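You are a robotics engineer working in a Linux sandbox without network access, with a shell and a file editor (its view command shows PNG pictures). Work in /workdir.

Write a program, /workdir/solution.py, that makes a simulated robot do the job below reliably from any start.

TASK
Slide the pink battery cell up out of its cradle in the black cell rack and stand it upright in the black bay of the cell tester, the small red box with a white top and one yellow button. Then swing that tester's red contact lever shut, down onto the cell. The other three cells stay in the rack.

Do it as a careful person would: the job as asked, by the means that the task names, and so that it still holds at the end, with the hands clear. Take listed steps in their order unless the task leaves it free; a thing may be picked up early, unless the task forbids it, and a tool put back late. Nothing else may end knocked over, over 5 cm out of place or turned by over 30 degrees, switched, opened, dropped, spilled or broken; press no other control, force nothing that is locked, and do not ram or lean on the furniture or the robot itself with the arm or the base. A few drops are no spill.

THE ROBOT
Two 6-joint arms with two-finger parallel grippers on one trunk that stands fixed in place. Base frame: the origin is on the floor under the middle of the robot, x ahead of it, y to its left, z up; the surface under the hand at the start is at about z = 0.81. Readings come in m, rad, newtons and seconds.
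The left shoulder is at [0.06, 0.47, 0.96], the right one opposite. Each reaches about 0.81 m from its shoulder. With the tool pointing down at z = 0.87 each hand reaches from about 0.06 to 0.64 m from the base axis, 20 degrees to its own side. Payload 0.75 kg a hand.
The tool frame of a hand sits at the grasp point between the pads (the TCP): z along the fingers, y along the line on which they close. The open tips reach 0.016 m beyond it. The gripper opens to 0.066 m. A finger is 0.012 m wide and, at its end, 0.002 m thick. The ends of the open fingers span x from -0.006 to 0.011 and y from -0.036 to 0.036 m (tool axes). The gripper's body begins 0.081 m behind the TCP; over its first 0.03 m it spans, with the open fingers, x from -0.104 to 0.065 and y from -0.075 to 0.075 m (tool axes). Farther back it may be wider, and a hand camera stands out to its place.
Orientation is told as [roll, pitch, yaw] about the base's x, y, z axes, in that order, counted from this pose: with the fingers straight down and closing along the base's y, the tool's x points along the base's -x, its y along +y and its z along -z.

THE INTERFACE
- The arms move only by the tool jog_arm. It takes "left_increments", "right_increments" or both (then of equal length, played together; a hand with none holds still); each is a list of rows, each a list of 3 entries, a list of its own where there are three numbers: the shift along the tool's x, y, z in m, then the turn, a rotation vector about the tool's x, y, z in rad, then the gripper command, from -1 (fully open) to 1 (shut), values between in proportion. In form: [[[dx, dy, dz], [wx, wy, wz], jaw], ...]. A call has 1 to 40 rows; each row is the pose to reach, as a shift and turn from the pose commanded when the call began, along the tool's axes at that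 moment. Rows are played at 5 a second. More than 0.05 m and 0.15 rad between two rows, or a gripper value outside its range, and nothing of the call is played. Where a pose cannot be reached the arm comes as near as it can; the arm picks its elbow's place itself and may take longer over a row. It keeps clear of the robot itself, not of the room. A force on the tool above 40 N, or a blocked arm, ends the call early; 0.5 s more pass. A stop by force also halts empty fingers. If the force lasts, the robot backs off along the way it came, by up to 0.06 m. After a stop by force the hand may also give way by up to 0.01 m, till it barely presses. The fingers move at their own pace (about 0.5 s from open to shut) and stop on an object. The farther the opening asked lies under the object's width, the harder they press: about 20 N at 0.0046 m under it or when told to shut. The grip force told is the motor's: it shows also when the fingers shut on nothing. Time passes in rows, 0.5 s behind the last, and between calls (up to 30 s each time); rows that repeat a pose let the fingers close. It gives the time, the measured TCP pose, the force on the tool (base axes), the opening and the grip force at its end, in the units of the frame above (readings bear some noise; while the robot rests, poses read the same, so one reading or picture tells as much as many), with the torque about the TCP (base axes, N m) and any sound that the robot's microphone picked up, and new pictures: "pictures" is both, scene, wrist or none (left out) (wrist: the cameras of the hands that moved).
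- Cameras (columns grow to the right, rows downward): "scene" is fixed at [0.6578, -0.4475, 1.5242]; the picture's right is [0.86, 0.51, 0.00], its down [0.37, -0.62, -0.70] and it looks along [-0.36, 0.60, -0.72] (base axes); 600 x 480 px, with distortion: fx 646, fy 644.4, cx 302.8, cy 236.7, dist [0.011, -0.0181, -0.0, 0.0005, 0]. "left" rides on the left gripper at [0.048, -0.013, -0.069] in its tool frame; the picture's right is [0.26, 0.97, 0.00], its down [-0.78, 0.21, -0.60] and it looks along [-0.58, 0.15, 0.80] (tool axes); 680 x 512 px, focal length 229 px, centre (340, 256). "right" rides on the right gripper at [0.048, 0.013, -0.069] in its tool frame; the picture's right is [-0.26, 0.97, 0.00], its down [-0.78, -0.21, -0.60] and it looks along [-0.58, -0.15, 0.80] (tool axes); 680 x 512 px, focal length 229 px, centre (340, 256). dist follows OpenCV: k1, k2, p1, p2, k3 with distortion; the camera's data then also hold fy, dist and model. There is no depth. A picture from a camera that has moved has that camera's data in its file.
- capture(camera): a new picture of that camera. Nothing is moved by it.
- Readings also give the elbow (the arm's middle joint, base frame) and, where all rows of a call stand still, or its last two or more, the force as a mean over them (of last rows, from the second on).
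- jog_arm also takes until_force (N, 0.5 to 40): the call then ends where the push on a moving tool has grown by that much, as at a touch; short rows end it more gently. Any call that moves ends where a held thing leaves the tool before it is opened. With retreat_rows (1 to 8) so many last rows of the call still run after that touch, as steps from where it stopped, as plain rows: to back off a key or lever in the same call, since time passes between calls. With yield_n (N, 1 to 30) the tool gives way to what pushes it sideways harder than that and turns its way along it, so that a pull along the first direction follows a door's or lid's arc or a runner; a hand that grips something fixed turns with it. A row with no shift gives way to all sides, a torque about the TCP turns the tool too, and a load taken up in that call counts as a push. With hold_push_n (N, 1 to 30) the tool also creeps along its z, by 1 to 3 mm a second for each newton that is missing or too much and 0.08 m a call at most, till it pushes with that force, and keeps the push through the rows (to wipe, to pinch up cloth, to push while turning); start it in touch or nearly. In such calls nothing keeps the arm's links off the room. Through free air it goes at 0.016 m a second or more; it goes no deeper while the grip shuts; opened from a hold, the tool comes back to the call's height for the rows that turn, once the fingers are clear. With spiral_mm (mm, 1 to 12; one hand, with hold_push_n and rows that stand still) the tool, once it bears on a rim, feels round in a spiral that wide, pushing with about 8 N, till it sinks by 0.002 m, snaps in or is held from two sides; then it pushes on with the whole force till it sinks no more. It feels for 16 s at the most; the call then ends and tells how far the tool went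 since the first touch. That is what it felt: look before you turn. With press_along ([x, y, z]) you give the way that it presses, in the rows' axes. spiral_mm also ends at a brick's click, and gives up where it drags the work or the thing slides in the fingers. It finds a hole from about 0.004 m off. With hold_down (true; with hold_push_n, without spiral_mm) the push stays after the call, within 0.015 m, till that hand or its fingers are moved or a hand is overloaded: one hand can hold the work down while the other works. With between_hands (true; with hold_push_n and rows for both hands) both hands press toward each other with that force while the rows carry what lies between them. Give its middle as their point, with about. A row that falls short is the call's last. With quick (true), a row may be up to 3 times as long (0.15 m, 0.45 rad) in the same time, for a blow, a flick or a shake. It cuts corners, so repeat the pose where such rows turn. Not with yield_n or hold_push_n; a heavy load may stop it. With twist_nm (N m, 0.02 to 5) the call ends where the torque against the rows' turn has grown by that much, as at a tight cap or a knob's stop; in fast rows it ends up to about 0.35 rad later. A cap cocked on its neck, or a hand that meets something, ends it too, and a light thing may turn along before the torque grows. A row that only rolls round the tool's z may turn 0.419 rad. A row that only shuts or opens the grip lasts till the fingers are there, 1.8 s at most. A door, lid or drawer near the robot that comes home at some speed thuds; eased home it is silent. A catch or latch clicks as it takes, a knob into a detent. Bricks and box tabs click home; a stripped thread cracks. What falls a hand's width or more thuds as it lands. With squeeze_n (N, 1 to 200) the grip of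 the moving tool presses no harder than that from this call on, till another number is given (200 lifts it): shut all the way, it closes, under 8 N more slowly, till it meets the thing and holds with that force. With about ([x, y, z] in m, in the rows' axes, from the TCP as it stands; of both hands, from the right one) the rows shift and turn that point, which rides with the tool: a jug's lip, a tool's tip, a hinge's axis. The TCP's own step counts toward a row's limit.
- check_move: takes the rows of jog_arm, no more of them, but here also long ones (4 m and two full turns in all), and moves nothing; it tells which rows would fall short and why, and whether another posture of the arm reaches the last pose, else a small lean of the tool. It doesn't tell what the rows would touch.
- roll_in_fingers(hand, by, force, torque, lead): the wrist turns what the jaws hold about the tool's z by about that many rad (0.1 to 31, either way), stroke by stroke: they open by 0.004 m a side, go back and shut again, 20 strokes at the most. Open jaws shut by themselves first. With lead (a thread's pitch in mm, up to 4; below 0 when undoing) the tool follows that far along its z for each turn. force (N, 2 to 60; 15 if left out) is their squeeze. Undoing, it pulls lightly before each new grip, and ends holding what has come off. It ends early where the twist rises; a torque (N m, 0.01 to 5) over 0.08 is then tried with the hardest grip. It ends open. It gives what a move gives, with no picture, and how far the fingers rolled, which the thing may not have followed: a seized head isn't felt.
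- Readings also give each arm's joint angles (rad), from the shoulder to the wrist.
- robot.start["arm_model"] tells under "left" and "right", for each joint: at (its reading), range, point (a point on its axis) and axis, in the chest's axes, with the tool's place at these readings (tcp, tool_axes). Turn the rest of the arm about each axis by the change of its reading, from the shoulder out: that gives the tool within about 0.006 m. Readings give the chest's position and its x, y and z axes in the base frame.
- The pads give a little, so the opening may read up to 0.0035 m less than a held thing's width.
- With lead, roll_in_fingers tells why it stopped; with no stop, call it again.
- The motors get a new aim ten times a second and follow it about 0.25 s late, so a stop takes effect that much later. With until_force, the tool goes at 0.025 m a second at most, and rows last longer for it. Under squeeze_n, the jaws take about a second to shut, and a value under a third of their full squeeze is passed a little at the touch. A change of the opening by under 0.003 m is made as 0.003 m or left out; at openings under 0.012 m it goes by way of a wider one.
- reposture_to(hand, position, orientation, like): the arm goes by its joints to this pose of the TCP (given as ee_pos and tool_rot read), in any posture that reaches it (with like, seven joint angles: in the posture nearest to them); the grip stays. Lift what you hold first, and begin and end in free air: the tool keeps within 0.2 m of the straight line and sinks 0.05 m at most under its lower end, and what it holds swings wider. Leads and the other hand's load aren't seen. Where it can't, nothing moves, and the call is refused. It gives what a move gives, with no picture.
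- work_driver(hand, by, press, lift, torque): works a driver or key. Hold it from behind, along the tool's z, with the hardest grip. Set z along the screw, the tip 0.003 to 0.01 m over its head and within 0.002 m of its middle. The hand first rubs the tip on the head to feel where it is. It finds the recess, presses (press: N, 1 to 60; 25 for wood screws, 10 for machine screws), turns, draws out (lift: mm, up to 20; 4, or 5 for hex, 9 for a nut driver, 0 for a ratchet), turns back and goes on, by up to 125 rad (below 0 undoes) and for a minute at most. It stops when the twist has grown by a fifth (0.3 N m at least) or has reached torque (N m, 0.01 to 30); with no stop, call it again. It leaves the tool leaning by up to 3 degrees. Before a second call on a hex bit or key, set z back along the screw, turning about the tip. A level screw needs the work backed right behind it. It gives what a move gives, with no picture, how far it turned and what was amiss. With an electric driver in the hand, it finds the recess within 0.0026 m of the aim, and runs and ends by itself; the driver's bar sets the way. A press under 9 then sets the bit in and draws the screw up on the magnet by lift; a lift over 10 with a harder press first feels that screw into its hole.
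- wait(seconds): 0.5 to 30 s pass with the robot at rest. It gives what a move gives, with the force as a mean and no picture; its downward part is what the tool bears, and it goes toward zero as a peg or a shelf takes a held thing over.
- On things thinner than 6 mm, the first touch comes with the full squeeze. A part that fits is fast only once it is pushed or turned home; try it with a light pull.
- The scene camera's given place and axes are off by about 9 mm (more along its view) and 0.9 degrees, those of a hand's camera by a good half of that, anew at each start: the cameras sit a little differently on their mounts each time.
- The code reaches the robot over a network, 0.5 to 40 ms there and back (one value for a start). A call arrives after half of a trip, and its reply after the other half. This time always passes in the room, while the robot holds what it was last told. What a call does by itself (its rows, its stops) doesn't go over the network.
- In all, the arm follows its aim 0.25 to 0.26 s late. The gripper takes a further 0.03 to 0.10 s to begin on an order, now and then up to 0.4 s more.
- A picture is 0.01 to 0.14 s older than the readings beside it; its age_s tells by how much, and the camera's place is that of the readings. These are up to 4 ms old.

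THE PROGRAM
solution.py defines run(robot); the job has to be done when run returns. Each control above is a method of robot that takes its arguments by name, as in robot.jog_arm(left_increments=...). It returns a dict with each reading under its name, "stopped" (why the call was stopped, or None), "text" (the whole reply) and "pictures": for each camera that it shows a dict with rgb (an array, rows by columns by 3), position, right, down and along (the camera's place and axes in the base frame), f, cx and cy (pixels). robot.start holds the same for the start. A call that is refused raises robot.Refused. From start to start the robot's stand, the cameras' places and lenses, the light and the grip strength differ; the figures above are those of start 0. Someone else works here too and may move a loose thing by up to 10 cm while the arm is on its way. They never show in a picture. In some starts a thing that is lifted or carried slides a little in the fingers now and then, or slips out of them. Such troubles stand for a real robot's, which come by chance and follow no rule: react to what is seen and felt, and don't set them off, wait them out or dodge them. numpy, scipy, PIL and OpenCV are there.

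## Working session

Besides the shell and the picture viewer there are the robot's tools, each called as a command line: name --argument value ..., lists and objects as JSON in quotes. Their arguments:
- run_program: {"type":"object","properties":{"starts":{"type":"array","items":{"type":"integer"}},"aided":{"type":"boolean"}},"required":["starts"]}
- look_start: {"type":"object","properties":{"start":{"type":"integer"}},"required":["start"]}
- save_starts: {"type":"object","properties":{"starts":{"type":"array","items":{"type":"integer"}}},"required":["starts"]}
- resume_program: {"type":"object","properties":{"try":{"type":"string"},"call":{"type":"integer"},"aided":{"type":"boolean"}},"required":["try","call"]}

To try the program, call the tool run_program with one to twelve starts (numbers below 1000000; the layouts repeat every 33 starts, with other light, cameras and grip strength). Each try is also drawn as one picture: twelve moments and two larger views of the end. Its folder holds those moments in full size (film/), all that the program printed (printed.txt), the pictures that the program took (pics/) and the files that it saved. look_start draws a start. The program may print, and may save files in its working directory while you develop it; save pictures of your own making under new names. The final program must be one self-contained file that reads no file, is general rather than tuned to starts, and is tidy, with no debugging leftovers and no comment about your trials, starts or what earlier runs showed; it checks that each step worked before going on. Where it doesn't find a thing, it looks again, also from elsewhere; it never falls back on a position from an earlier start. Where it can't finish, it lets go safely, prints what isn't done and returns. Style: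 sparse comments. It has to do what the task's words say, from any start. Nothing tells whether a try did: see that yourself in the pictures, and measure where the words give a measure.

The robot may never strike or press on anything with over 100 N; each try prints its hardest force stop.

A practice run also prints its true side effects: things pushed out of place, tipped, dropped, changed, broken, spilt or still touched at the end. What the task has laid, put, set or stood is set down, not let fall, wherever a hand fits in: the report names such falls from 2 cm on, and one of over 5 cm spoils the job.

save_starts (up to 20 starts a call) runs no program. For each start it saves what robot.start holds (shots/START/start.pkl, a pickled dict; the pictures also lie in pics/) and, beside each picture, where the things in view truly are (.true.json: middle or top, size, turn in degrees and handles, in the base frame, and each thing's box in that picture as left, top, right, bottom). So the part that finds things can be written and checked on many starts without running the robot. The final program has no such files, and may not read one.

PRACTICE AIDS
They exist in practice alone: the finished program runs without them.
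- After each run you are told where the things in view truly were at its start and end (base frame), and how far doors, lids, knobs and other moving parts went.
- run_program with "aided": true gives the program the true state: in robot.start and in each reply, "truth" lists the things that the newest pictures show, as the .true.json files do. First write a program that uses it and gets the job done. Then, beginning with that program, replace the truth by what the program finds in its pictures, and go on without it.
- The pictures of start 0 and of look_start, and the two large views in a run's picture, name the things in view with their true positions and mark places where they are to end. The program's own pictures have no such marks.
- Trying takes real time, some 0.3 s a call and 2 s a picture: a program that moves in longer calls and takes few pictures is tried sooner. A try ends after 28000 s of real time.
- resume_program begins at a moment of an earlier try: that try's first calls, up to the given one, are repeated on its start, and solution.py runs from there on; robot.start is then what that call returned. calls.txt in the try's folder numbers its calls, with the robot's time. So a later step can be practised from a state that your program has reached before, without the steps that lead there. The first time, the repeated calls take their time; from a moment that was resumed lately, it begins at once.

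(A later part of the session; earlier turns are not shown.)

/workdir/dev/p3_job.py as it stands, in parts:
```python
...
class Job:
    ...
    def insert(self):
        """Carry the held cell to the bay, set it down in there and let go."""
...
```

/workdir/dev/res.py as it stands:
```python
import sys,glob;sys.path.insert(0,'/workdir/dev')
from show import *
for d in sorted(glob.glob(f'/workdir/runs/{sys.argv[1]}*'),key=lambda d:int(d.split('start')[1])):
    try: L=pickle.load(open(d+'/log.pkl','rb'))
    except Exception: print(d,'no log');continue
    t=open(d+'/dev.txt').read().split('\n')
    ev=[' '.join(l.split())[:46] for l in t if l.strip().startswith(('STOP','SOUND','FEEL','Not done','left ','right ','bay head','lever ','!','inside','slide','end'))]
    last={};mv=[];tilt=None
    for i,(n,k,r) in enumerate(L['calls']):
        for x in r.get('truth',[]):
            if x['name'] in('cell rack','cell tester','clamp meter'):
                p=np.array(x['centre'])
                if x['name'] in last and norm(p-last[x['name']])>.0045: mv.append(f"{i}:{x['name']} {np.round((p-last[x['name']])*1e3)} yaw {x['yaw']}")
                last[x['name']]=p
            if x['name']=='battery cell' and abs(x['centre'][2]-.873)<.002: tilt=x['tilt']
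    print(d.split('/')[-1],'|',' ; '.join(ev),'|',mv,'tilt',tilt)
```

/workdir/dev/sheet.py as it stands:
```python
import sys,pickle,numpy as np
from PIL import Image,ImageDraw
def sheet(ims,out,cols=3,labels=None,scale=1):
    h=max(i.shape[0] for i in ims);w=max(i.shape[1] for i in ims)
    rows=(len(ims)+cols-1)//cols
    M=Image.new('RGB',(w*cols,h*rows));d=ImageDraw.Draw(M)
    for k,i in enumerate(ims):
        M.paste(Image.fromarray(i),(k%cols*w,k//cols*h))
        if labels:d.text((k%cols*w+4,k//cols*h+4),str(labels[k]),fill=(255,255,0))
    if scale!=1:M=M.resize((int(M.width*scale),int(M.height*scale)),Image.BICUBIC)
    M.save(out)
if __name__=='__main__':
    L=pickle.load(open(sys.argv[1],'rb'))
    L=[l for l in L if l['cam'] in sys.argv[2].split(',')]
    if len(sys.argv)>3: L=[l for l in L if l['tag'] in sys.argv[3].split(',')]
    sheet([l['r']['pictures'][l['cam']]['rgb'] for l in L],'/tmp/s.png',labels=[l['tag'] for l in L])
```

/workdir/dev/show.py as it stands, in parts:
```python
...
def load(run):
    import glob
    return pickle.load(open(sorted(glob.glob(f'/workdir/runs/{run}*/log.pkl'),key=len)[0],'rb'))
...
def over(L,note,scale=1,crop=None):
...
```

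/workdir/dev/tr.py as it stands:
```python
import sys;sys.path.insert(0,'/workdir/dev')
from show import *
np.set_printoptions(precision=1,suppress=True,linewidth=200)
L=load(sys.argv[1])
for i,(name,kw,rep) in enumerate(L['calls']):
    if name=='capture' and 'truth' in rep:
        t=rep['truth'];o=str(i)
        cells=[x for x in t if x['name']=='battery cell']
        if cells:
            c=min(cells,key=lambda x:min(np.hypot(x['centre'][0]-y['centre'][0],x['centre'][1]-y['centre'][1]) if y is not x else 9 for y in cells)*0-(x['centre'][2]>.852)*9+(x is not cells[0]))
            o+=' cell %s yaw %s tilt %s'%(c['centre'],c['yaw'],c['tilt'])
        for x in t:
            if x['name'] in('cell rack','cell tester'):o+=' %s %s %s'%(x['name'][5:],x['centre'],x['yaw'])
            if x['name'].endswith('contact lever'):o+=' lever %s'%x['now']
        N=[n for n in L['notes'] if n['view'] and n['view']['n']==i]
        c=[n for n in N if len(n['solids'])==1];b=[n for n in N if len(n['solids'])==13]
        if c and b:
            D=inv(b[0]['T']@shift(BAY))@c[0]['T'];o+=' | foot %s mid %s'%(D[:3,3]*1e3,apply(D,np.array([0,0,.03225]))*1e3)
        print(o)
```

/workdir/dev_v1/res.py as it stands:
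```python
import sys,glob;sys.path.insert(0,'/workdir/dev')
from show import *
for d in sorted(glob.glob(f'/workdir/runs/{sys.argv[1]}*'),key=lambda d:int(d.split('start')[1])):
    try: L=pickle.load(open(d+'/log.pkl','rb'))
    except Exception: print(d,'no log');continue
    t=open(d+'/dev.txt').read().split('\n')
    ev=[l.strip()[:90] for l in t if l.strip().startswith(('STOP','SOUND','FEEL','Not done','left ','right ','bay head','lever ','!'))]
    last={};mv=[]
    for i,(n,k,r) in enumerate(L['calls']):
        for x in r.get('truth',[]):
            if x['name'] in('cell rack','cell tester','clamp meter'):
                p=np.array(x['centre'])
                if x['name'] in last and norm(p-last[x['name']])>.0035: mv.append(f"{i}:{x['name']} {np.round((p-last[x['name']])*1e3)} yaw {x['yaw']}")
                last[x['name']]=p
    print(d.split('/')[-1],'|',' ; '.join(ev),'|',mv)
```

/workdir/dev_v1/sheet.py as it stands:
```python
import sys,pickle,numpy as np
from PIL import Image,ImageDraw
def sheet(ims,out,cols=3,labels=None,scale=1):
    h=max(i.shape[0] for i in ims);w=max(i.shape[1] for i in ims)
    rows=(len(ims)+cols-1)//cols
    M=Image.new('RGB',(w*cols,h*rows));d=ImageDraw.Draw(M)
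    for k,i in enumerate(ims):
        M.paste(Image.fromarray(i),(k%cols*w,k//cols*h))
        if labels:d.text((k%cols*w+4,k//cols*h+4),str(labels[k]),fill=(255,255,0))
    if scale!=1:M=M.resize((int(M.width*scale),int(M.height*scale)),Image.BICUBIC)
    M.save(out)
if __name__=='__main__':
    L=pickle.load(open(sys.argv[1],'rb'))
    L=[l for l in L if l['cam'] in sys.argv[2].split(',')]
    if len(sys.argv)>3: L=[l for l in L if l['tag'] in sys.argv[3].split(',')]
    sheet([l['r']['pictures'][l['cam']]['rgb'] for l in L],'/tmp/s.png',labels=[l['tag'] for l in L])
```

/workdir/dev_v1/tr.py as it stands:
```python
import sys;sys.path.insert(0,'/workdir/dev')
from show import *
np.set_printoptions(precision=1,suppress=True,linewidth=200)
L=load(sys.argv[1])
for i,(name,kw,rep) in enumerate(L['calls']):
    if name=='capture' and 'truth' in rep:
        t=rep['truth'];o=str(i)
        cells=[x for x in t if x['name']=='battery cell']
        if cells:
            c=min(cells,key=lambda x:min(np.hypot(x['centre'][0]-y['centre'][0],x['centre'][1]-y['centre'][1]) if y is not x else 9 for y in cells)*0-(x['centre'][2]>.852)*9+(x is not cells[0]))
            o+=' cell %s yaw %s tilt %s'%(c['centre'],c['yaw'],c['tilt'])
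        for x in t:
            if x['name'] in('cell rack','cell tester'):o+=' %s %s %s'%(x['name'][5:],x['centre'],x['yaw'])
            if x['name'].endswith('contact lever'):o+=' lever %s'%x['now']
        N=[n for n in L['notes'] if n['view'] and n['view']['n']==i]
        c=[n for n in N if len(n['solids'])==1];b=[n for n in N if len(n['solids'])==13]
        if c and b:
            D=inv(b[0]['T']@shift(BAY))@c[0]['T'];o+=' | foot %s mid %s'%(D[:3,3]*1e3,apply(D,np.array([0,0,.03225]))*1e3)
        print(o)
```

run_program --starts '[12,13,14,15,16,17,18,21]' --aided true

```text
start 12: the program ran to its end; ended at 75 s after 54 calls; force stops 0; side effects: none; picture: runs/018_start12/film.png
truly, at the start (base frame, m): battery cell middle [0.522, 0.08, 0.849], turned -90.0 degrees; cell tester bay top [0.535, -0.072, 0.841], turned -90.0 degrees; cell tester bay contact lever middle [0.535, -0.041, 0.93], turned to 95.0 degrees (shut 0.0, open 95.0); battery cell middle [0.522, 0.126, 0.849], turned -90.0 degrees; battery cell middle [0.522, 0.034, 0.849], turned -90.0 degrees; battery cell middle [0.578, 0.126, 0.849], turned -90.0 degrees; cell rack middle [0.55, 0.08, 0.823], turned -90.0 degrees; cell tester test button middle [0.54, -0.132, 0.843], slid to -0.0 (shut 0.0, open 0.003); cell tester middle [0.57, -0.1, 0.862], turned -90.0 degrees; second power console voltage knob middle [0.691, 0.22, 0.925], turned to -0.0 degrees (shut 0.0, open 228.0); second desk left drawer middle [0.482, 0.26, 0.691], slid to 0.0 (shut 0.0, open 0.32); clamp meter second range knob middle [0.525, -0.365, 0.854], turned to 0.0 degrees (shut 0.0, open 150.0); clamp meter middle [0.526, -0.367, 0.827], turned -168.0 degrees
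truly, at the end (base frame, m): battery cell middle [0.537, -0.07, 0.873], turned -99.0 degrees; cell tester bay top [0.537, -0.071, 0.841], turned -91.0 degrees; cell tester bay contact lever middle [0.537, -0.063, 0.91], turned to 0.7 degrees (shut 0.0, open 95.0); clamp meter second range knob middle [0.525, -0.365, 0.854], turned to 0.0 degrees (shut 0.0, open 150.0); clamp meter middle [0.526, -0.367, 0.827], turned -168.0 degrees; second clamp meter jaw trigger middle [0.56, -0.411, 0.827], turned to -0.0 degrees (shut 0.0, open 28.0); battery cell middle [0.521, 0.124, 0.849], turned -90.0 degrees; second power console direct voltage knob middle [0.691, -0.39, 0.93], turned to 0.0 degrees (shut 0.0, open 240.0); cell tester test button middle [0.541, -0.131, 0.843], slid to -0.0 (shut 0.0, open 0.003); second desk right drawer middle [0.482, -0.34, 0.691], slid to 0.0 (shut 0.0, open 0.32); second power console start button middle [0.695, 0.412, 0.89], slid to -0.0 (shut 0.0, open 0.003); battery cell middle [0.577, 0.125, 0.849], turned -90.0 degrees; second desk left drawer middle [0.482, 0.26, 0.691], slid to 0.0 (shut 0.0, open 0.32); second power console voltage knob middle [0.691, 0.22, 0.925], turned to -0.0 degrees (shut 0.0, open 228.0)
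truly, parts that move: cell tester bay contact lever turns from 0 (shut) to 95 (open) degrees: 95 at the start, 0.5 to 95 on the way, 0.7 at the end; cell tester test button slides from 0 (shut) to 3 (open) mm: -0 at the start, -0 to -0 on the way, -0 at the end; second power console voltage knob turns from 0 (shut) to 228 (open) degrees: -0 at the start, -0 to -0 on the way, -0 at the end; second desk left drawer slides from 0 (shut) to 320 (open) mm: 0 at the start, 0 to 0 on the way, 0 at the end; clamp meter second range knob turns from 0 (shut) to 150 (open) degrees: 0 at the start, 0 to 0 on the way, 0 at the end; second power console start button slides from 0 (shut) to 3 (open) mm: -0 at the start, -0 to -0 on the way, -0 at the end; second power console direct current switch turns from -7 (shut) to 7 (open) degrees: -7 at the start, -7 to -7 on the way, -7 at the end; second logic module gate knob turns from 0 (shut) to 100 (open) degrees: -0 at the start, -0 to -0 on the way, -0 at the end
Done: the pink cell stands in the bay and the lever is shut.

start 13: the program ran to its end; ended at 66 s after 43 calls; force stops 0; side effects: none; picture: runs/018_start13/film.png
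truly, at the start (base frame, m): battery cell middle [0.522, 0.18, 0.849], turned -90.0 degrees; cell tester bay top [0.535, 0.028, 0.841], turned -90.0 degrees; cell tester bay contact lever middle [0.535, 0.059, 0.93], turned to 95.0 degrees (shut 0.0, open 95.0); cell tester test button middle [0.54, -0.032, 0.843], slid to -0.0 (shut 0.0, open 0.003); clamp meter second range knob middle [0.525, -0.265, 0.854], turned to 0.0 degrees (shut 0.0, open 150.0); clamp meter middle [0.526, -0.267, 0.827], turned -168.0 degrees; cell tester middle [0.57, 0.0, 0.862], turned -90.0 degrees; battery cell middle [0.522, 0.226, 0.849], turned -90.0 degrees; battery cell middle [0.522, 0.134, 0.849], turned -90.0 degrees; second clamp meter jaw trigger middle [0.56, -0.311, 0.827], turned to -0.0 degrees (shut 0.0, open 28.0); battery cell middle [0.578, 0.226, 0.849], turned -90.0 degrees; second power console direct current switch middle [0.695, -0.19, 0.91], turned to -7.0 degrees (shut -7.0, open 7.0); cell rack middle [0.55, 0.18, 0.823], turned -90.0 degrees; second desk right drawer middle [0.482, -0.24, 0.691], slid to 0.0 (shut 0.0, open 0.32); second power console direct voltage knob middle [0.691, -0.29, 0.93], turned to 0.0 degrees (shut 0.0, open 240.0)
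truly, at the end (base frame, m): battery cell middle [0.535, 0.027, 0.873], turned -82.0 degrees; cell tester bay top [0.535, 0.028, 0.841], turned -90.0 degrees; cell tester bay contact lever middle [0.535, 0.035, 0.911], turned to 0.9 degrees (shut 0.0, open 95.0); clamp meter second range knob middle [0.525, -0.265, 0.854], turned to 0.0 degrees (shut 0.0, open 150.0); battery cell middle [0.521, 0.226, 0.849], turned -90.0 degrees; clamp meter middle [0.526, -0.267, 0.827], turned -168.0 degrees; second clamp meter jaw trigger middle [0.56, -0.311, 0.827], turned to -0.0 degrees (shut 0.0, open 28.0); battery cell middle [0.577, 0.226, 0.849], turned -90.0 degrees; battery cell middle [0.521, 0.134, 0.849], turned -90.0 degrees; cell rack middle [0.549, 0.18, 0.823], turned -90.0 degrees; second power console direct voltage knob middle [0.691, -0.29, 0.93], turned to 0.0 degrees (shut 0.0, open 240.0); second power console voltage knob middle [0.691, 0.32, 0.925], turned to -0.0 degrees (shut 0.0, open 228.0); second desk right drawer middle [0.482, -0.24, 0.691], slid to 0.0 (shut 0.0, open 0.32)
truly, parts that move: cell tester bay contact lever turns from 0 (shut) to 95 (open) degrees: 95 at the start, 0.7 to 95 on the way, 0.9 at the end; cell tester test button slides from 0 (shut) to 3 (open) mm: -0 at the start, -0 to -0 on the way, -0 at the end; clamp meter second range knob turns from 0 (shut) to 150 (open) degrees: 0 at the start, 0 to 0 on the way, 0 at the end; second clamp meter jaw trigger turns from 0 (shut) to 28 (open) degrees: -0 at the start, -0 to -0 on the way, -0 at the end; second power console direct current switch turns from -7 (shut) to 7 (open) degrees: -7 at the start, -7 to -7 on the way, -7 at the end; second desk right drawer slides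 from 0 (shut) to 320 (open) mm: 0 at the start, 0 to 0 on the way, 0 at the end; second power console direct voltage knob turns from 0 (shut) to 240 (open) degrees: 0 at the start, 0 to 0 on the way, 0 at the end; second power console voltage knob turns from 0 (shut) to 228 (open) degrees: -0 at the start, -0 to -0 on the way, -0 at the end
Done: the pink cell stands in the bay and the lever is shut.

start 14: the program ran to its end; ended at 75 s after 51 calls; force stops 0; side effects: none; picture: runs/018_start14/film.png
truly, at the start (base frame, m): battery cell middle [0.522, 0.13, 0.849], turned -90.0 degrees; cell tester bay top [0.535, -0.022, 0.841], turned -90.0 degrees; cell tester bay contact lever middle [0.535, 0.009, 0.93], turned to 95.0 degrees (shut 0.0, open 95.0); cell tester test button middle [0.54, -0.082, 0.843], slid to -0.0 (shut 0.0, open 0.003); clamp meter second range knob middle [0.525, -0.315, 0.854], turned to 0.0 degrees (shut 0.0, open 150.0); clamp meter middle [0.526, -0.317, 0.827], turned -168.0 degrees; second power console emergency stop button middle [0.67, 0.585, 0.89], slid to 0.0 (shut 0.0, open 0.008); battery cell middle [0.522, 0.084, 0.849], turned -90.0 degrees; cell tester middle [0.57, -0.05, 0.862], turned -90.0 degrees
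truly, at the end (base frame, m): battery cell middle [0.536, -0.023, 0.873], turned -96.0 degrees; cell tester bay top [0.535, -0.022, 0.841], turned -90.0 degrees; cell tester bay contact lever middle [0.535, -0.015, 0.91], turned to 0.7 degrees (shut 0.0, open 95.0); clamp meter second range knob middle [0.525, -0.315, 0.854], turned to 0.0 degrees (shut 0.0, open 150.0); clamp meter middle [0.526, -0.317, 0.827], turned -168.0 degrees; second clamp meter jaw trigger middle [0.56, -0.361, 0.827], turned to -0.0 degrees (shut 0.0, open 28.0); battery cell middle [0.521, 0.177, 0.849], turned -90.0 degrees; second power console direct voltage knob middle [0.691, -0.34, 0.93], turned to 0.0 degrees (shut 0.0, open 240.0); battery cell middle [0.577, 0.176, 0.849], turned -90.0 degrees; second power console voltage knob middle [0.691, 0.27, 0.925], turned to -0.0 degrees (shut 0.0, open 228.0); second desk right drawer middle [0.482, -0.29, 0.691], slid to 0.0 (shut 0.0, open 0.32); battery cell middle [0.521, 0.085, 0.849], turned -90.0 degrees; cell rack middle [0.549, 0.131, 0.823], turned -90.0 degrees; second power console direct current switch middle [0.695, -0.24, 0.91], turned to -7.0 degrees (shut -7.0, open 7.0); second power console start button middle [0.695, 0.462, 0.89], slid to -0.0 (shut 0.0, open 0.003); cell tester test button middle [0.54, -0.082, 0.843], slid to -0.0 (shut 0.0, open 0.003)
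truly, parts that move: cell tester bay contact lever turns from 0 (shut) to 95 (open) degrees: 95 at the start, 0.6 to 95 on the way, 0.7 at the end; cell tester test button slides from 0 (shut) to 3 (open) mm: -0 at the start, -0 to -0 on the way, -0 at the end; clamp meter second range knob turns from 0 (shut) to 150 (open) degrees: 0 at the start, 0 to 0 on the way, 0 at the end; second power console emergency stop button slides from 0 (shut) to 8 (open) mm: 0 at the start, 0 to 0 on the way, 0 at the end; second clamp meter jaw trigger turns from 0 (shut) to 28 (open) degrees: -0 at the start, -0 to -0 on the way, -0 at the end; second power console direct voltage knob turns from 0 (shut) to 240 (open) degrees: 0 at the start, 0 to 0 on the way, 0 at the end; second desk right drawer slides from 0 (shut) to 320 (open) mm: 0 at the start, 0 to 0 on the way, 0 at the end; second power console direct current switch turns from -7 (shut) to 7 (open) degrees: -7 at the start, -7 to -7 on the way, -7 at the end
Done: the pink cell stands in the bay and the lever is shut.

start 15: the program ran to its end; ended at 62 s after 39 calls; force stops 0; side effects: none; picture: runs/018_start15/film.png
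truly, at the start (base frame, m): battery cell middle [0.522, 0.08, 0.849], turned -90.0 degrees; cell tester bay top [0.535, -0.072, 0.841], turned -90.0 degrees; cell tester bay contact lever middle [0.535, -0.041, 0.93], turned to 95.0 degrees (shut 0.0, open 95.0); clamp meter second range knob middle [0.525, -0.365, 0.854], turned to 0.0 degrees (shut 0.0, open 150.0); clamp meter middle [0.526, -0.367, 0.827], turned -168.0 degrees; cell tester test button middle [0.54, -0.132, 0.843], slid to -0.0 (shut 0.0, open 0.003); battery cell middle [0.522, 0.126, 0.849], turned -90.0 degrees; battery cell middle [0.522, 0.034, 0.849], turned -90.0 degrees; battery cell middle [0.578, 0.126, 0.849], turned -90.0 degrees; cell tester middle [0.57, -0.1, 0.862], turned -90.0 degrees; cell rack middle [0.55, 0.08, 0.823], turned -90.0 degrees; second clamp meter jaw trigger middle [0.56, -0.411, 0.827], turned to -0.0 degrees (shut 0.0, open 28.0); second power console direct current switch middle [0.695, -0.29, 0.91], turned to -7.0 degrees (shut -7.0, open 7.0); second power console direct voltage knob middle [0.691, -0.39, 0.93], turned to 0.0 degrees (shut 0.0, open 240.0); second desk right drawer middle [0.482, -0.34, 0.691], slid to 0.0 (shut 0.0, open 0.32); second power console voltage knob middle [0.691, 0.22, 0.925], turned to -0.0 degrees (shut 0.0, open 228.0)
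truly, at the end (base frame, m): battery cell middle [0.534, -0.071, 0.873], turned -97.0 degrees; cell tester bay top [0.535, -0.072, 0.841], turned -90.0 degrees; cell tester bay contact lever middle [0.535, -0.065, 0.911], turned to 0.8 degrees (shut 0.0, open 95.0); clamp meter second range knob middle [0.525, -0.365, 0.854], turned to 0.0 degrees (shut 0.0, open 150.0); clamp meter middle [0.526, -0.367, 0.827], turned -168.0 degrees; second clamp meter jaw trigger middle [0.56, -0.411, 0.827], turned to -0.0 degrees (shut 0.0, open 28.0); battery cell middle [0.525, 0.125, 0.849], turned -90.0 degrees; second power console direct voltage knob middle [0.691, -0.39, 0.93], turned to 0.0 degrees (shut 0.0, open 240.0); cell tester test button middle [0.54, -0.132, 0.843], slid to -0.0 (shut 0.0, open 0.003); second desk right drawer middle [0.482, -0.34, 0.691], slid to 0.0 (shut 0.0, open 0.32); second power console start button middle [0.695, 0.412, 0.89], slid to -0.0 (shut 0.0, open 0.003); second power console emergency stop button middle [0.67, 0.535, 0.89], slid to 0.0 (shut 0.0, open 0.008); battery cell middle [0.581, 0.125, 0.849], turned -90.0 degrees; second power console stop button middle [0.695, 0.47, 0.89], slid to -0.0 (shut 0.0, open 0.003); second power console voltage knob middle [0.691, 0.22, 0.925], turned to -0.0 degrees (shut 0.0, open 228.0); second desk left drawer middle [0.482, 0.26, 0.691], slid to 0.0 (shut 0.0, open 0.32)
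truly, parts that move: cell tester bay contact lever turns from 0 (shut) to 95 (open) degrees: 95 at the start, 0.5 to 95 on the way, 0.8 at the end; clamp meter second range knob turns from 0 (shut) to 150 (open) degrees: 0 at the start, 0 to 0 on the way, 0 at the end; cell tester test button slides from 0 (shut) to 3 (open) mm: -0 at the start, -0 to -0 on the way, -0 at the end; second clamp meter jaw trigger turns from 0 (shut) to 28 (open) degrees: -0 at the start, -0 to -0 on the way, -0 at the end; second power console direct current switch turns from -7 (shut) to 7 (open) degrees: -7 at the start, -7 to -7 on the way, -7 at the end; second power console direct voltage knob turns from 0 (shut) to 240 (open) degrees: 0 at the start, 0 to 0 on the way, 0 at the end; second desk right drawer slides from 0 (shut) to 320 (open) mm: 0 at the start, 0 to 0 on the way, 0 at the end; second power console voltage knob turns from 0 (shut) to 228 (open) degrees: -0 at the start, -0 to -0 on the way, -0 at the end
Done: the pink cell stands in the bay and the lever is shut.

start 16: the program ran to its end; ended at 73 s after 47 calls; force stops 0; side effects: none; picture: runs/018_start16/film.png
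truly, at the start (base frame, m): battery cell middle [0.522, 0.18, 0.849], turned -90.0 degrees; cell tester bay top [0.535, 0.028, 0.841], turned -90.0 degrees; cell tester bay contact lever middle [0.535, 0.059, 0.93], turned to 95.0 degrees (shut 0.0, open 95.0); cell tester test button middle [0.54, -0.032, 0.843], slid to -0.0 (shut 0.0, open 0.003); clamp meter second range knob middle [0.525, -0.265, 0.854], turned to 0.0 degrees (shut 0.0, open 150.0); clamp meter middle [0.526, -0.267, 0.827], turned -168.0 degrees; cell tester middle [0.57, 0.0, 0.862], turned -90.0 degrees; battery cell middle [0.522, 0.134, 0.849], turned -90.0 degrees; second clamp meter jaw trigger middle [0.56, -0.311, 0.827], turned to -0.0 degrees (shut 0.0, open 28.0); second power console direct current switch middle [0.695, -0.19, 0.91], turned to -7.0 degrees (shut -7.0, open 7.0); second desk right drawer middle [0.482, -0.24, 0.691], slid to 0.0 (shut 0.0, open 0.32); second power console direct voltage knob middle [0.691, -0.29, 0.93], turned to 0.0 degrees (shut 0.0, open 240.0); second power console emergency stop button middle [0.67, 0.635, 0.89], slid to 0.0 (shut 0.0, open 0.008); cell rack middle [0.55, 0.18, 0.823], turned -90.0 degrees; battery cell middle [0.522, 0.226, 0.849], turned -90.0 degrees
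truly, at the end (base frame, m): battery cell middle [0.534, 0.028, 0.873], turned -86.0 degrees; cell tester bay top [0.535, 0.028, 0.841], turned -90.0 degrees; cell tester bay contact lever middle [0.535, 0.035, 0.91], turned to 0.8 degrees (shut 0.0, open 95.0); clamp meter second range knob middle [0.525, -0.265, 0.854], turned to 0.0 degrees (shut 0.0, open 150.0); battery cell middle [0.522, 0.226, 0.849], turned -90.0 degrees; clamp meter middle [0.526, -0.267, 0.827], turned -168.0 degrees; second clamp meter jaw trigger middle [0.56, -0.311, 0.827], turned to -0.0 degrees (shut 0.0, open 28.0); battery cell middle [0.578, 0.226, 0.849], turned -90.0 degrees; battery cell middle [0.522, 0.134, 0.849], turned -90.0 degrees; cell rack middle [0.55, 0.18, 0.823], turned -90.0 degrees; second power console voltage knob middle [0.691, 0.32, 0.925], turned to -0.0 degrees (shut 0.0, open 228.0); second power console direct voltage knob middle [0.691, -0.29, 0.93], turned to 0.0 degrees (shut 0.0, open 240.0); second desk left drawer middle [0.482, 0.36, 0.691], slid to 0.0 (shut 0.0, open 0.32); second desk right drawer middle [0.482, -0.24, 0.691], slid to 0.0 (shut 0.0, open 0.32); second logic module second input switch middle [0.734, 0.377, 1.23], turned to -7.0 degrees (shut -7.0, open 7.0); second logic module gate knob middle [0.73, 0.312, 1.23], turned to -0.0 degrees (shut 0.0, open 100.0)
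truly, parts that move: cell tester bay contact lever turns from 0 (shut) to 95 (open) degrees: 95 at the start, 0.6 to 95 on the way, 0.8 at the end; cell tester test button slides from 0 (shut) to 3 (open) mm: -0 at the start, -0 to -0 on the way, -0 at the end; clamp meter second range knob turns from 0 (shut) to 150 (open) degrees: 0 at the start, 0 to 0 on the way, 0 at the end; second clamp meter jaw trigger turns from 0 (shut) to 28 (open) degrees: -0 at the start, -0 to -0 on the way, -0 at the end; second power console direct current switch turns from -7 (shut) to 7 (open) degrees: -7 at the start, -7 to -7 on the way, -7 at the end; second desk right drawer slides from 0 (shut) to 320 (open) mm: 0 at the start, 0 to 0 on the way, 0 at the end; second power console direct voltage knob turns from 0 (shut) to 240 (open) degrees: 0 at the start, 0 to 0 on the way, 0 at the end; second power console emergency stop button slides from 0 (shut) to 8 (open) mm: 0 at the start, 0 to 0 on the way, 0 at the end
Done: the pink cell stands in the bay and the lever is shut.

start 17: the program ran to its end; ended at 663 s after 436 calls; force stops 0; side effects: none; picture: runs/018_start17/film.png
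truly, at the start (base frame, m): battery cell middle [0.522, 0.13, 0.849], turned -90.0 degrees; cell tester bay top [0.535, -0.022, 0.841], turned -90.0 degrees; cell tester bay contact lever middle [0.535, 0.009, 0.93], turned to 95.0 degrees (shut 0.0, open 95.0); battery cell middle [0.522, 0.084, 0.849], turned -90.0 degrees; battery cell middle [0.522, 0.176, 0.849], turned -90.0 degrees; cell tester test button middle [0.54, -0.082, 0.843], slid to -0.0 (shut 0.0, open 0.003); cell rack middle [0.55, 0.13, 0.823], turned -90.0 degrees; battery cell middle [0.578, 0.176, 0.849], turned -90.0 degrees; clamp meter second range knob middle [0.525, -0.315, 0.854], turned to 0.0 degrees (shut 0.0, open 150.0); clamp meter middle [0.526, -0.317, 0.827], turned -168.0 degrees; cell tester middle [0.57, -0.05, 0.862], turned -90.0 degrees; second clamp meter jaw trigger middle [0.56, -0.361, 0.827], turned to -0.0 degrees (shut 0.0, open 28.0); second power console voltage knob middle [0.691, 0.27, 0.925], turned to -0.0 degrees (shut 0.0, open 228.0); second power console direct current switch middle [0.695, -0.24, 0.91], turned to -7.0 degrees (shut -7.0, open 7.0); second desk right drawer middle [0.482, -0.29, 0.691], slid to 0.0 (shut 0.0, open 0.32); second power console direct voltage knob middle [0.691, -0.34, 0.93], turned to 0.0 degrees (shut 0.0, open 240.0)
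truly, at the end (base frame, m): battery cell middle [0.413, -0.01, 0.819], turned 87.0 degrees; cell tester bay top [0.58, -0.044, 0.841], turned -103.0 degrees; cell tester bay contact lever middle [0.587, -0.014, 0.93], turned to 95.0 degrees (shut 0.0, open 95.0); clamp meter second range knob middle [0.525, -0.315, 0.854], turned to 0.0 degrees (shut 0.0, open 150.0); clamp meter middle [0.526, -0.317, 0.827], turned -168.0 degrees; second clamp meter jaw trigger middle [0.56, -0.361, 0.827], turned to -0.0 degrees (shut 0.0, open 28.0); battery cell middle [0.522, 0.176, 0.849], turned -90.0 degrees; second power console direct voltage knob middle [0.691, -0.34, 0.93], turned to 0.0 degrees (shut 0.0, open 240.0); battery cell middle [0.578, 0.176, 0.849], turned -90.0 degrees; second power console voltage knob middle [0.691, 0.27, 0.925], turned to -0.0 degrees (shut 0.0, open 228.0); second desk right drawer middle [0.482, -0.29, 0.691], slid to 0.0 (shut 0.0, open 0.32); second power console start button middle [0.695, 0.462, 0.89], slid to -0.0 (shut 0.0, open 0.003); second desk left drawer middle [0.482, 0.31, 0.691], slid to 0.0 (shut 0.0, open 0.32); battery cell middle [0.522, 0.084, 0.849], turned -90.0 degrees; cell rack middle [0.55, 0.13, 0.823], turned -90.0 degrees; second power console direct current switch middle [0.695, -0.24, 0.91], turned to -7.0 degrees (shut -7.0, open 7.0)
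truly, parts that move: cell tester bay contact lever turns from 0 (shut) to 95 (open) degrees: 95 at the start, 95 to 95 on the way, 95 at the end; cell tester test button slides from 0 (shut) to 3 (open) mm: -0 at the start, -0 to -0 on the way, -0 at the end; clamp meter second range knob turns from 0 (shut) to 150 (open) degrees: 0 at the start, 0 to 0 on the way, 0 at the end; second clamp meter jaw trigger turns from 0 (shut) to 28 (open) degrees: -0 at the start, -0 to -0 on the way, -0 at the end; second power console voltage knob turns from 0 (shut) to 228 (open) degrees: -0 at the start, -0 to -0 on the way, -0 at the end; second power console direct current switch turns from -7 (shut) to 7 (open) degrees: -7 at the start, -7 to -7 on the way, -7 at the end; second desk right drawer slides from 0 (shut) to 320 (open) mm: 0 at the start, 0 to 0 on the way, 0 at the end; second power console direct voltage knob turns from 0 (shut) to 240 (open) degrees: 0 at the start, 0 to 0 on the way, 0 at the end
! the cell did not enter the bay
 ! the cell did not enter the bay
 ! the cell did not enter the bay
 ! the cell did not enter the bay
 ! the cell stuck in the bay
 ! the cell stuck in the bay
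 ! the cell stuck in the bay
 ! the cell stuck in the bay
 ! the cell stuck in the bay
 ! the cell stuck in the bay
 ! the cell stuck in the bay
 ! the cell stuck in the bay
 ! the cell stuck in the bay
 ! the cell stuck in the bay
 Not done: stand the pink cell in the bay and shut the lever (the cell stuck in the bay).

start 18: the program ran to its end; ended at 64 s after 43 calls; force stops 0; side effects: none; picture: runs/018_start18/film.png
truly, at the start (base frame, m): battery cell middle [0.522, 0.13, 0.849], turned -90.0 degrees; cell tester bay top [0.535, -0.022, 0.841], turned -90.0 degrees; cell tester bay contact lever middle [0.535, 0.009, 0.93], turned to 95.0 degrees (shut 0.0, open 95.0); battery cell middle [0.522, 0.176, 0.849], turned -90.0 degrees; battery cell middle [0.522, 0.084, 0.849], turned -90.0 degrees; battery cell middle [0.578, 0.176, 0.849], turned -90.0 degrees; cell tester test button middle [0.54, -0.082, 0.843], slid to -0.0 (shut 0.0, open 0.003); cell rack middle [0.55, 0.13, 0.823], turned -90.0 degrees; clamp meter second range knob middle [0.525, -0.315, 0.854], turned to 0.0 degrees (shut 0.0, open 150.0); clamp meter middle [0.526, -0.317, 0.827], turned -168.0 degrees; cell tester middle [0.57, -0.05, 0.862], turned -90.0 degrees; second power console voltage knob middle [0.691, 0.27, 0.925], turned to -0.0 degrees (shut 0.0, open 228.0); second desk left drawer middle [0.482, 0.31, 0.691], slid to 0.0 (shut 0.0, open 0.32); second clamp meter jaw trigger middle [0.56, -0.361, 0.827], turned to -0.0 degrees (shut 0.0, open 28.0); second power console direct current switch middle [0.695, -0.24, 0.91], turned to -7.0 degrees (shut -7.0, open 7.0); second desk right drawer middle [0.482, -0.29, 0.691], slid to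 0.0 (shut 0.0, open 0.32)
truly, at the end (base frame, m): battery cell middle [0.534, -0.021, 0.873], turned -93.0 degrees; cell tester bay top [0.535, -0.022, 0.841], turned -90.0 degrees; cell tester bay contact lever middle [0.535, -0.015, 0.911], turned to 0.8 degrees (shut 0.0, open 95.0); clamp meter second range knob middle [0.525, -0.315, 0.854], turned to 0.0 degrees (shut 0.0, open 150.0); clamp meter middle [0.526, -0.317, 0.827], turned -168.0 degrees; second clamp meter jaw trigger middle [0.56, -0.361, 0.827], turned to -0.0 degrees (shut 0.0, open 28.0); battery cell middle [0.522, 0.177, 0.849], turned -90.0 degrees; battery cell middle [0.578, 0.177, 0.849], turned -90.0 degrees; second power console direct voltage knob middle [0.691, -0.34, 0.93], turned to 0.0 degrees (shut 0.0, open 240.0); second power console voltage knob middle [0.691, 0.27, 0.925], turned to -0.0 degrees (shut 0.0, open 228.0); second desk right drawer middle [0.482, -0.29, 0.691], slid to 0.0 (shut 0.0, open 0.32); battery cell middle [0.522, 0.085, 0.849], turned -90.0 degrees; cell rack middle [0.55, 0.131, 0.823], turned -90.0 degrees; second power console direct current switch middle [0.695, -0.24, 0.91], turned to -7.0 degrees (shut -7.0, open 7.0); cell tester test button middle [0.54, -0.082, 0.843], slid to -0.0 (shut 0.0, open 0.003)
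truly, parts that move: cell tester bay contact lever turns from 0 (shut) to 95 (open) degrees: 95 at the start, 0.6 to 95 on the way, 0.8 at the end; cell tester test button slides from 0 (shut) to 3 (open) mm: -0 at the start, -0 to -0 on the way, -0 at the end; clamp meter second range knob turns from 0 (shut) to 150 (open) degrees: 0 at the start, 0 to 0 on the way, 0 at the end; second power console voltage knob turns from 0 (shut) to 228 (open) degrees: -0 at the start, -0 to -0 on the way, -0 at the end; second desk left drawer slides from 0 (shut) to 320 (open) mm: 0 at the start, 0 to 0 on the way, 0 at the end; second clamp meter jaw trigger turns from 0 (shut) to 28 (open) degrees: -0 at the start, -0 to -0 on the way, -0 at the end; second power console direct current switch turns from -7 (shut) to 7 (open) degrees: -7 at the start, -7 to -7 on the way, -7 at the end; second desk right drawer slides from 0 (shut) to 320 (open) mm: 0 at the start, 0 to 0 on the way, 0 at the end
Done: the pink cell stands in the bay and the lever is shut.

start 21: the program ran to its end; ended at 71 s after 43 calls; force stops 0; side effects: none; picture: runs/018_start21/film.png
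truly, at the start (base frame, m): battery cell middle [0.522, 0.13, 0.849], turned -90.0 degrees; cell tester bay top [0.535, -0.022, 0.841], turned -90.0 degrees; cell tester bay contact lever middle [0.535, 0.009, 0.93], turned to 95.0 degrees (shut 0.0, open 95.0); cell tester test button middle [0.54, -0.082, 0.843], slid to -0.0 (shut 0.0, open 0.003); clamp meter second range knob middle [0.525, -0.315, 0.854], turned to 0.0 degrees (shut 0.0, open 150.0); clamp meter middle [0.526, -0.317, 0.827], turned -168.0 degrees; cell tester middle [0.57, -0.05, 0.862], turned -90.0 degrees; battery cell middle [0.522, 0.084, 0.849], turned -90.0 degrees; second clamp meter jaw trigger middle [0.56, -0.361, 0.827], turned to -0.0 degrees (shut 0.0, open 28.0); second power console emergency stop button middle [0.67, 0.585, 0.89], slid to 0.0 (shut 0.0, open 0.008); second power console direct current switch middle [0.695, -0.24, 0.91], turned to -7.0 degrees (shut -7.0, open 7.0); second desk right drawer middle [0.482, -0.29, 0.691], slid to 0.0 (shut 0.0, open 0.32); cell rack middle [0.55, 0.13, 0.823], turned -90.0 degrees; second power console direct voltage knob middle [0.691, -0.34, 0.93], turned to 0.0 degrees (shut 0.0, open 240.0); battery cell middle [0.522, 0.176, 0.849], turned -90.0 degrees
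truly, at the end (base frame, m): battery cell middle [0.534, -0.021, 0.873], turned -93.0 degrees; cell tester bay top [0.535, -0.022, 0.841], turned -90.0 degrees; cell tester bay contact lever middle [0.535, -0.015, 0.91], turned to 0.7 degrees (shut 0.0, open 95.0); clamp meter second range knob middle [0.525, -0.315, 0.854], turned to 0.0 degrees (shut 0.0, open 150.0); clamp meter middle [0.526, -0.317, 0.827], turned -168.0 degrees; second clamp meter jaw trigger middle [0.56, -0.361, 0.827], turned to -0.0 degrees (shut 0.0, open 28.0); battery cell middle [0.522, 0.177, 0.849], turned -90.0 degrees; second power console direct voltage knob middle [0.691, -0.34, 0.93], turned to 0.0 degrees (shut 0.0, open 240.0); battery cell middle [0.578, 0.177, 0.849], turned -90.0 degrees; second power console voltage knob middle [0.691, 0.27, 0.925], turned to -0.0 degrees (shut 0.0, open 228.0); second desk right drawer middle [0.482, -0.29, 0.691], slid to 0.0 (shut 0.0, open 0.32); battery cell middle [0.522, 0.085, 0.849], turned -90.0 degrees; second desk left drawer middle [0.482, 0.31, 0.691], slid to 0.0 (shut 0.0, open 0.32); cell rack middle [0.55, 0.131, 0.823], turned -90.0 degrees; second power console start button middle [0.695, 0.462, 0.89], slid to -0.0 (shut 0.0, open 0.003); second power console direct current switch middle [0.695, -0.24, 0.91], turned to -7.0 degrees (shut -7.0, open 7.0)
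truly, parts that move: cell tester bay contact lever turns from 0 (shut) to 95 (open) degrees: 95 at the start, 0.5 to 95 on the way, 0.7 at the end; cell tester test button slides from 0 (shut) to 3 (open) mm: -0 at the start, -0 to -0 on the way, -0 at the end; clamp meter second range knob turns from 0 (shut) to 150 (open) degrees: 0 at the start, 0 to 0 on the way, 0 at the end; second clamp meter jaw trigger turns from 0 (shut) to 28 (open) degrees: -0 at the start, -0 to -0 on the way, -0 at the end; second power console emergency stop button slides from 0 (shut) to 8 (open) mm: 0 at the start, 0 to 0 on the way, 0 at the end; second power console direct current switch turns from -7 (shut) to 7 (open) degrees: -7 at the start, -7 to -7 on the way, -7 at the end; second desk right drawer slides from 0 (shut) to 320 (open) mm: 0 at the start, 0 to 0 on the way, 0 at the end; second power console direct voltage knob turns from 0 (shut) to 240 (open) degrees: 0 at the start, 0 to 0 on the way, 0 at the end
Done: the pink cell stands in the bay and the lever is shut.
```

```bash
cd /workdir && python dev/res.py 018 | cut -c1-330; sed -n '/bay heading/,$p' runs/018_start17/dev.txt | cut -c1-110 | head -48; python dev/tr.py 018_start17 | cut -c1-220 | sed -n 5,16p
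```

```text
018_start12 | right 16 70 ; bay heading 8 0.0 ; inside? [1.3 3.5] -0.4 ; inside? [1.8 0.9] -6.3 ; lever right 4 62 0.0 ; lever angle 2 | [] tilt 0
018_start13 | left 0 70 ; bay heading 8 0.2 ; inside? [-1.4 -0.5] -8.8 ; lever left -4 62 0.0 ; lever angle 2 | [] tilt 0
018_start14 | left 0 70 ; bay heading -4 1.3 ; inside? [ 0.2 -0.8] -6.6 ; lever left -16 66 0.3 ; lever angle 2 | [] tilt 0
018_start15 | right 16 70 ; bay heading 8 0.0 ; inside? [-0.3 0.5] -7.6 ; lever right 0 62 0.0 ; lever angle 2 | [] tilt 0
018_start16 | left 0 70 ; bay heading 4 0.2 ; inside? [-0.9 -0.1] -6.8 ; lever left -8 62 0.0 ; lever angle 2 | [] tilt 0
018_start17 | left 0 70 ; bay heading 0 1.0 ; inside? [-0.4 0.7] -1.0 ; inside? [-0.3 -0.4] -1.5 ; FEEL 40 ch: [-0.0029, -0.0019, -0.006] ; slide 41 6.0 ; inside? [-6. -0.9] -1.5 ; inside? [ 2.9 -2.6] 0.9 ; STOP 55 stopped in row 3 (left hand): it sank  ; FEEL 55 ch: [-0.007, -0.0023, -0.0066] ; inside? [-9.5 -3.2] -3.8 ; ! the 
018_start18 | left 0 70 ; bay heading -4 0.9 ; inside? [-0.3 0.6] -9.8 ; lever left -16 66 0.2 ; lever angle 2 | [] tilt 0
018_start21 | left 0 70 ; bay heading -4 0.9 ; inside? [-0.6 0.8] -9.0 ; lever left -16 66 0.2 ; lever angle 2 | [] tilt 0
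bay heading 0 1.0
17 move l [469.1 -12.6 907.5] err [ 0.7  1.4 -3.8] 0.5 deg F [-8.5, 20.1, 2.8] q 1.19 1.01
18 fit 1 0.87 [-4.1  0.1 -0.1] [0.3 3.3 0. ]
18 fit 13 0.90 [4.6 6.9 0.6] [0.3 0.3 1.1]
19 move l [535.3  -6.7 901.7] err [ 0.   0.1 -2.9] 0.3 deg F [-12.7, 19.1, 3.7] q 1.00 0.95
20 move l [535.3  -6.7 901.7] err [ 0.2  0.  -3.3] 0.5 deg F [13.5, -22.7, -7.5] q 1.00 0.94
21 move l [535.3  -6.7 901.7] err [ 0.2  0.  -3.3] 0.6 deg F [6.9, -9.3, -7.7] q 1.00 0.95
22 fit 1 0.81 [-0.4 -0.1  0.8] [-0.4  1.8  0. ]
22 fit 13 0.81 [ 0.7 -3.2  2.3] [-0.3  0.1 -0.1]
23 move l [535.7  -6.6 904.1] err [0.2 0.6 2.3] 0.4 deg F [-0.3, 0.6, -8.5] q 0.99 0.96
24 move l [535.5  -9.5 903. ] err [0.2 0.1 6.3] 0.7 deg F [-1.3, 3.7, 4.5] q 0.99 0.96
25 move l [535.5  -9.5 903. ] err [-0.4 -0.5  0.7] 0.2 deg F [-11.4, 19.8, 3.8] q 0.99 0.96
26 fit 1 0.82 [-3.2 -0.7 -0.2] [-0.5  2.3 -0. ]
26 fit 13 0.83 [-0.6  0.   0.1] [-0.   0.1  0.1]
   foot [-2.9 -1.1] 6.8
   foot [-2.8 -1.9] 5.7
   foot [-0.3 -0.7] 5.3
   foot [-0.3 -0.7] 5.3
   foot [ 1.  -0.1] 5.0
   foot [0.9 0.3] 4.4
33 move l [537.5  -9.2 889.7] err [0.2 0.7 6.4] 0.9 deg F [-9.5, 18.3, 9.0] q 1.00 0.95
34 fit 13 0.77 [1.  0.1 0.2] [ 0.  -0.1 -0. ]
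   inside? [-0.4  0.7] -1.0
35 move l [538.   -8.3 905.1] err [-0.1  0.  -1.5] 0.3 deg F [11.0, -16.2, -8.6] q 1.00 0.95
36 move l [537.4  -9.  904. ] err [ 0.2 -0.3  0.9] 0.2 deg F [-8.5, 16.0, 4.0] q 0.99 0.97
37 fit 1 0.86 [-0.3 -0.   0.6] [ 0.9  0.5 -0. ]
37 fit 13 0.81 [-0.3 -0.  -0.1] [-0.1  0.1 -0.1]
   foot [ 0.2 -0.4] 8.3
38 move l [536.8  -9.1 889.6] err [ 0.1 -0.4  5.8] 0.5 deg F [-5.3, 9.0, 8.6] q 1.00 0.97
39 fit 13 0.74 [0.6 0.3 0. ] [ 0.1 -0.1  0.2]
   inside? [-0.3 -0.4] -1.5
  FEEL 40 ch: [-0.0029, -0.0019, -0.006]
slide 41 6.0
41 fit 13 0.72 [ 3.7 -1.7 -0. ] [-0.   0.1  0.2]
   inside? [-6.  -0.9] -1.5
42 move l [534.5 -11.  899. ] err [-2.   1.1 -9.9] 0.9 deg F [12.5, -21.4, -1.4] q 1.03 0.97
43 move l [541.   -9.9 897.8] err [-5.9 -3.  -8.3] 1.1 deg F [-17.8, 18.5, 13.6] q 0.99 0.97
44 move l [541.   -9.9 897.8] err [-3.9 -2.3 -7.5] 0.7 deg F [-6.6, -0.7, -0.5] q 0.98 0.96
45 move l [541.   -9.9 897.8] err [ 0.4  1.6 -5.8] 0.8 deg F [0.8, -3.8, -2.0] q 0.97 0.97
46 fit 13 0.63 [0.5 0.4 0.1] [ 0.1 -0.2 -0.8]
   foot [-0.4  0.8] 1.1
   foot [0.1 1.2] 1.4
   foot [0.3 1.5] 1.6
   foot [2.8 3.7] 2.9
   foot [3.7 2.9] 8.1
   foot [1.3 0.6] 9.8
53 move l [541.4  -9.5 883.9] err [ 1.8 -0.8  8.3] 0.9 deg F [-14.6, 18.8, 15.6] q 0.93 0.99
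54 fit 1 0.60 [ 1.5 -0.8 -1.1] [-2.1 -3.4  0. ]
8 cell [0.522, 0.13, 0.849] yaw -90.0 tilt 0 lever 95.0 rack [0.55, 0.13, 0.823] -90.0 tester [0.57, -0.05, 0.862] -90.0
10 cell [0.522, 0.13, 0.849] yaw -90.0 tilt 0 lever 95.0 rack [0.55, 0.13, 0.823] -90.0 tester [0.57, -0.05, 0.862] -90.0
12 cell [0.522, 0.13, 0.849] yaw -90.0 tilt 0 lever 95.0 rack [0.55, 0.13, 0.823] -90.0 tester [0.57, -0.05, 0.862] -90.0
16 cell [0.521, 0.131, 0.88] yaw -90.0 tilt 0 lever 95.0 rack [0.55, 0.13, 0.823] -90.0 tester [0.57, -0.05, 0.862] -90.0 | foot [  9.2 -27.2   7.2] mid [  7.9 -27.   39.4]
18 cell [0.47, -0.023, 0.902] yaw -89.0 tilt 2 lever 95.0 tester [0.57, -0.05, 0.862] -90.0 rack [0.55, 0.13, 0.823] -90.0 | foot [-67.5  -0.9  28.3] mid [-65.9  -1.2  60.6]
22 cell [0.535, -0.019, 0.897] yaw -89.0 tilt 1 lever 95.0 tester [0.57, -0.05, 0.862] -90.0 rack [0.55, 0.13, 0.823] -90.0 | foot [-1.1  3.1 24.3] mid [ 0.1  2.9 56.5]
26 cell [0.535, -0.023, 0.903] yaw -89.0 tilt 3 lever 95.0 tester [0.57, -0.05, 0.862] -90.0 rack [0.55, 0.13, 0.823] -90.0 | foot [-2.9 -1.  28.8] mid [-1.8 -0.8 61.1]
34 cell [0.537, -0.021, 0.895] yaw -90.0 tilt 3 lever 95.0 tester [0.57, -0.05, 0.862] -90.0 rack [0.55, 0.13, 0.823] -90.0
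37 cell [0.537, -0.022, 0.904] yaw -89.0 tilt 5 lever 95.0 tester [0.57, -0.05, 0.862] -90.0 rack [0.55, 0.13, 0.823] -90.0 | foot [ 0.2 -0.4 30.3] mid [ 0.3 -1.  62.6]
39 cell [0.536, -0.022, 0.895] yaw -90.0 tilt 5 lever 95.0 tester [0.57, -0.05, 0.862] -90.0 rack [0.55, 0.13, 0.823] -90.0
41 cell [0.532, -0.024, 0.891] yaw -86.0 tilt 22 lever 95.0 tester [0.573, -0.052, 0.862] -90.0 rack [0.55, 0.13, 0.823] -90.0
46 cell [0.54, -0.021, 0.894] yaw -84.0 tilt 20 lever 95.0 tester [0.574, -0.051, 0.862] -91.0 rack [0.55, 0.13, 0.823] -90.0
```

```bash
cd /workdir && python - <<'EOF'
import sys;sys.path.insert(0,'/workdir/dev')
from show import *
ims=[];lab=[]
L=load('018_start17')
for n in (16,18,22,26):
    nt=[t for t in L['notes'] if t['view'] and t['view']['n']==n and len(t['solids'])==1][0]
    ims.append(over(L,nt,3)[330:1020,930:1270]);lab.append(n)
sheet(ims,'/tmp/s.png',cols=4,labels=lab)
EOF
```

```text
(no output)
```

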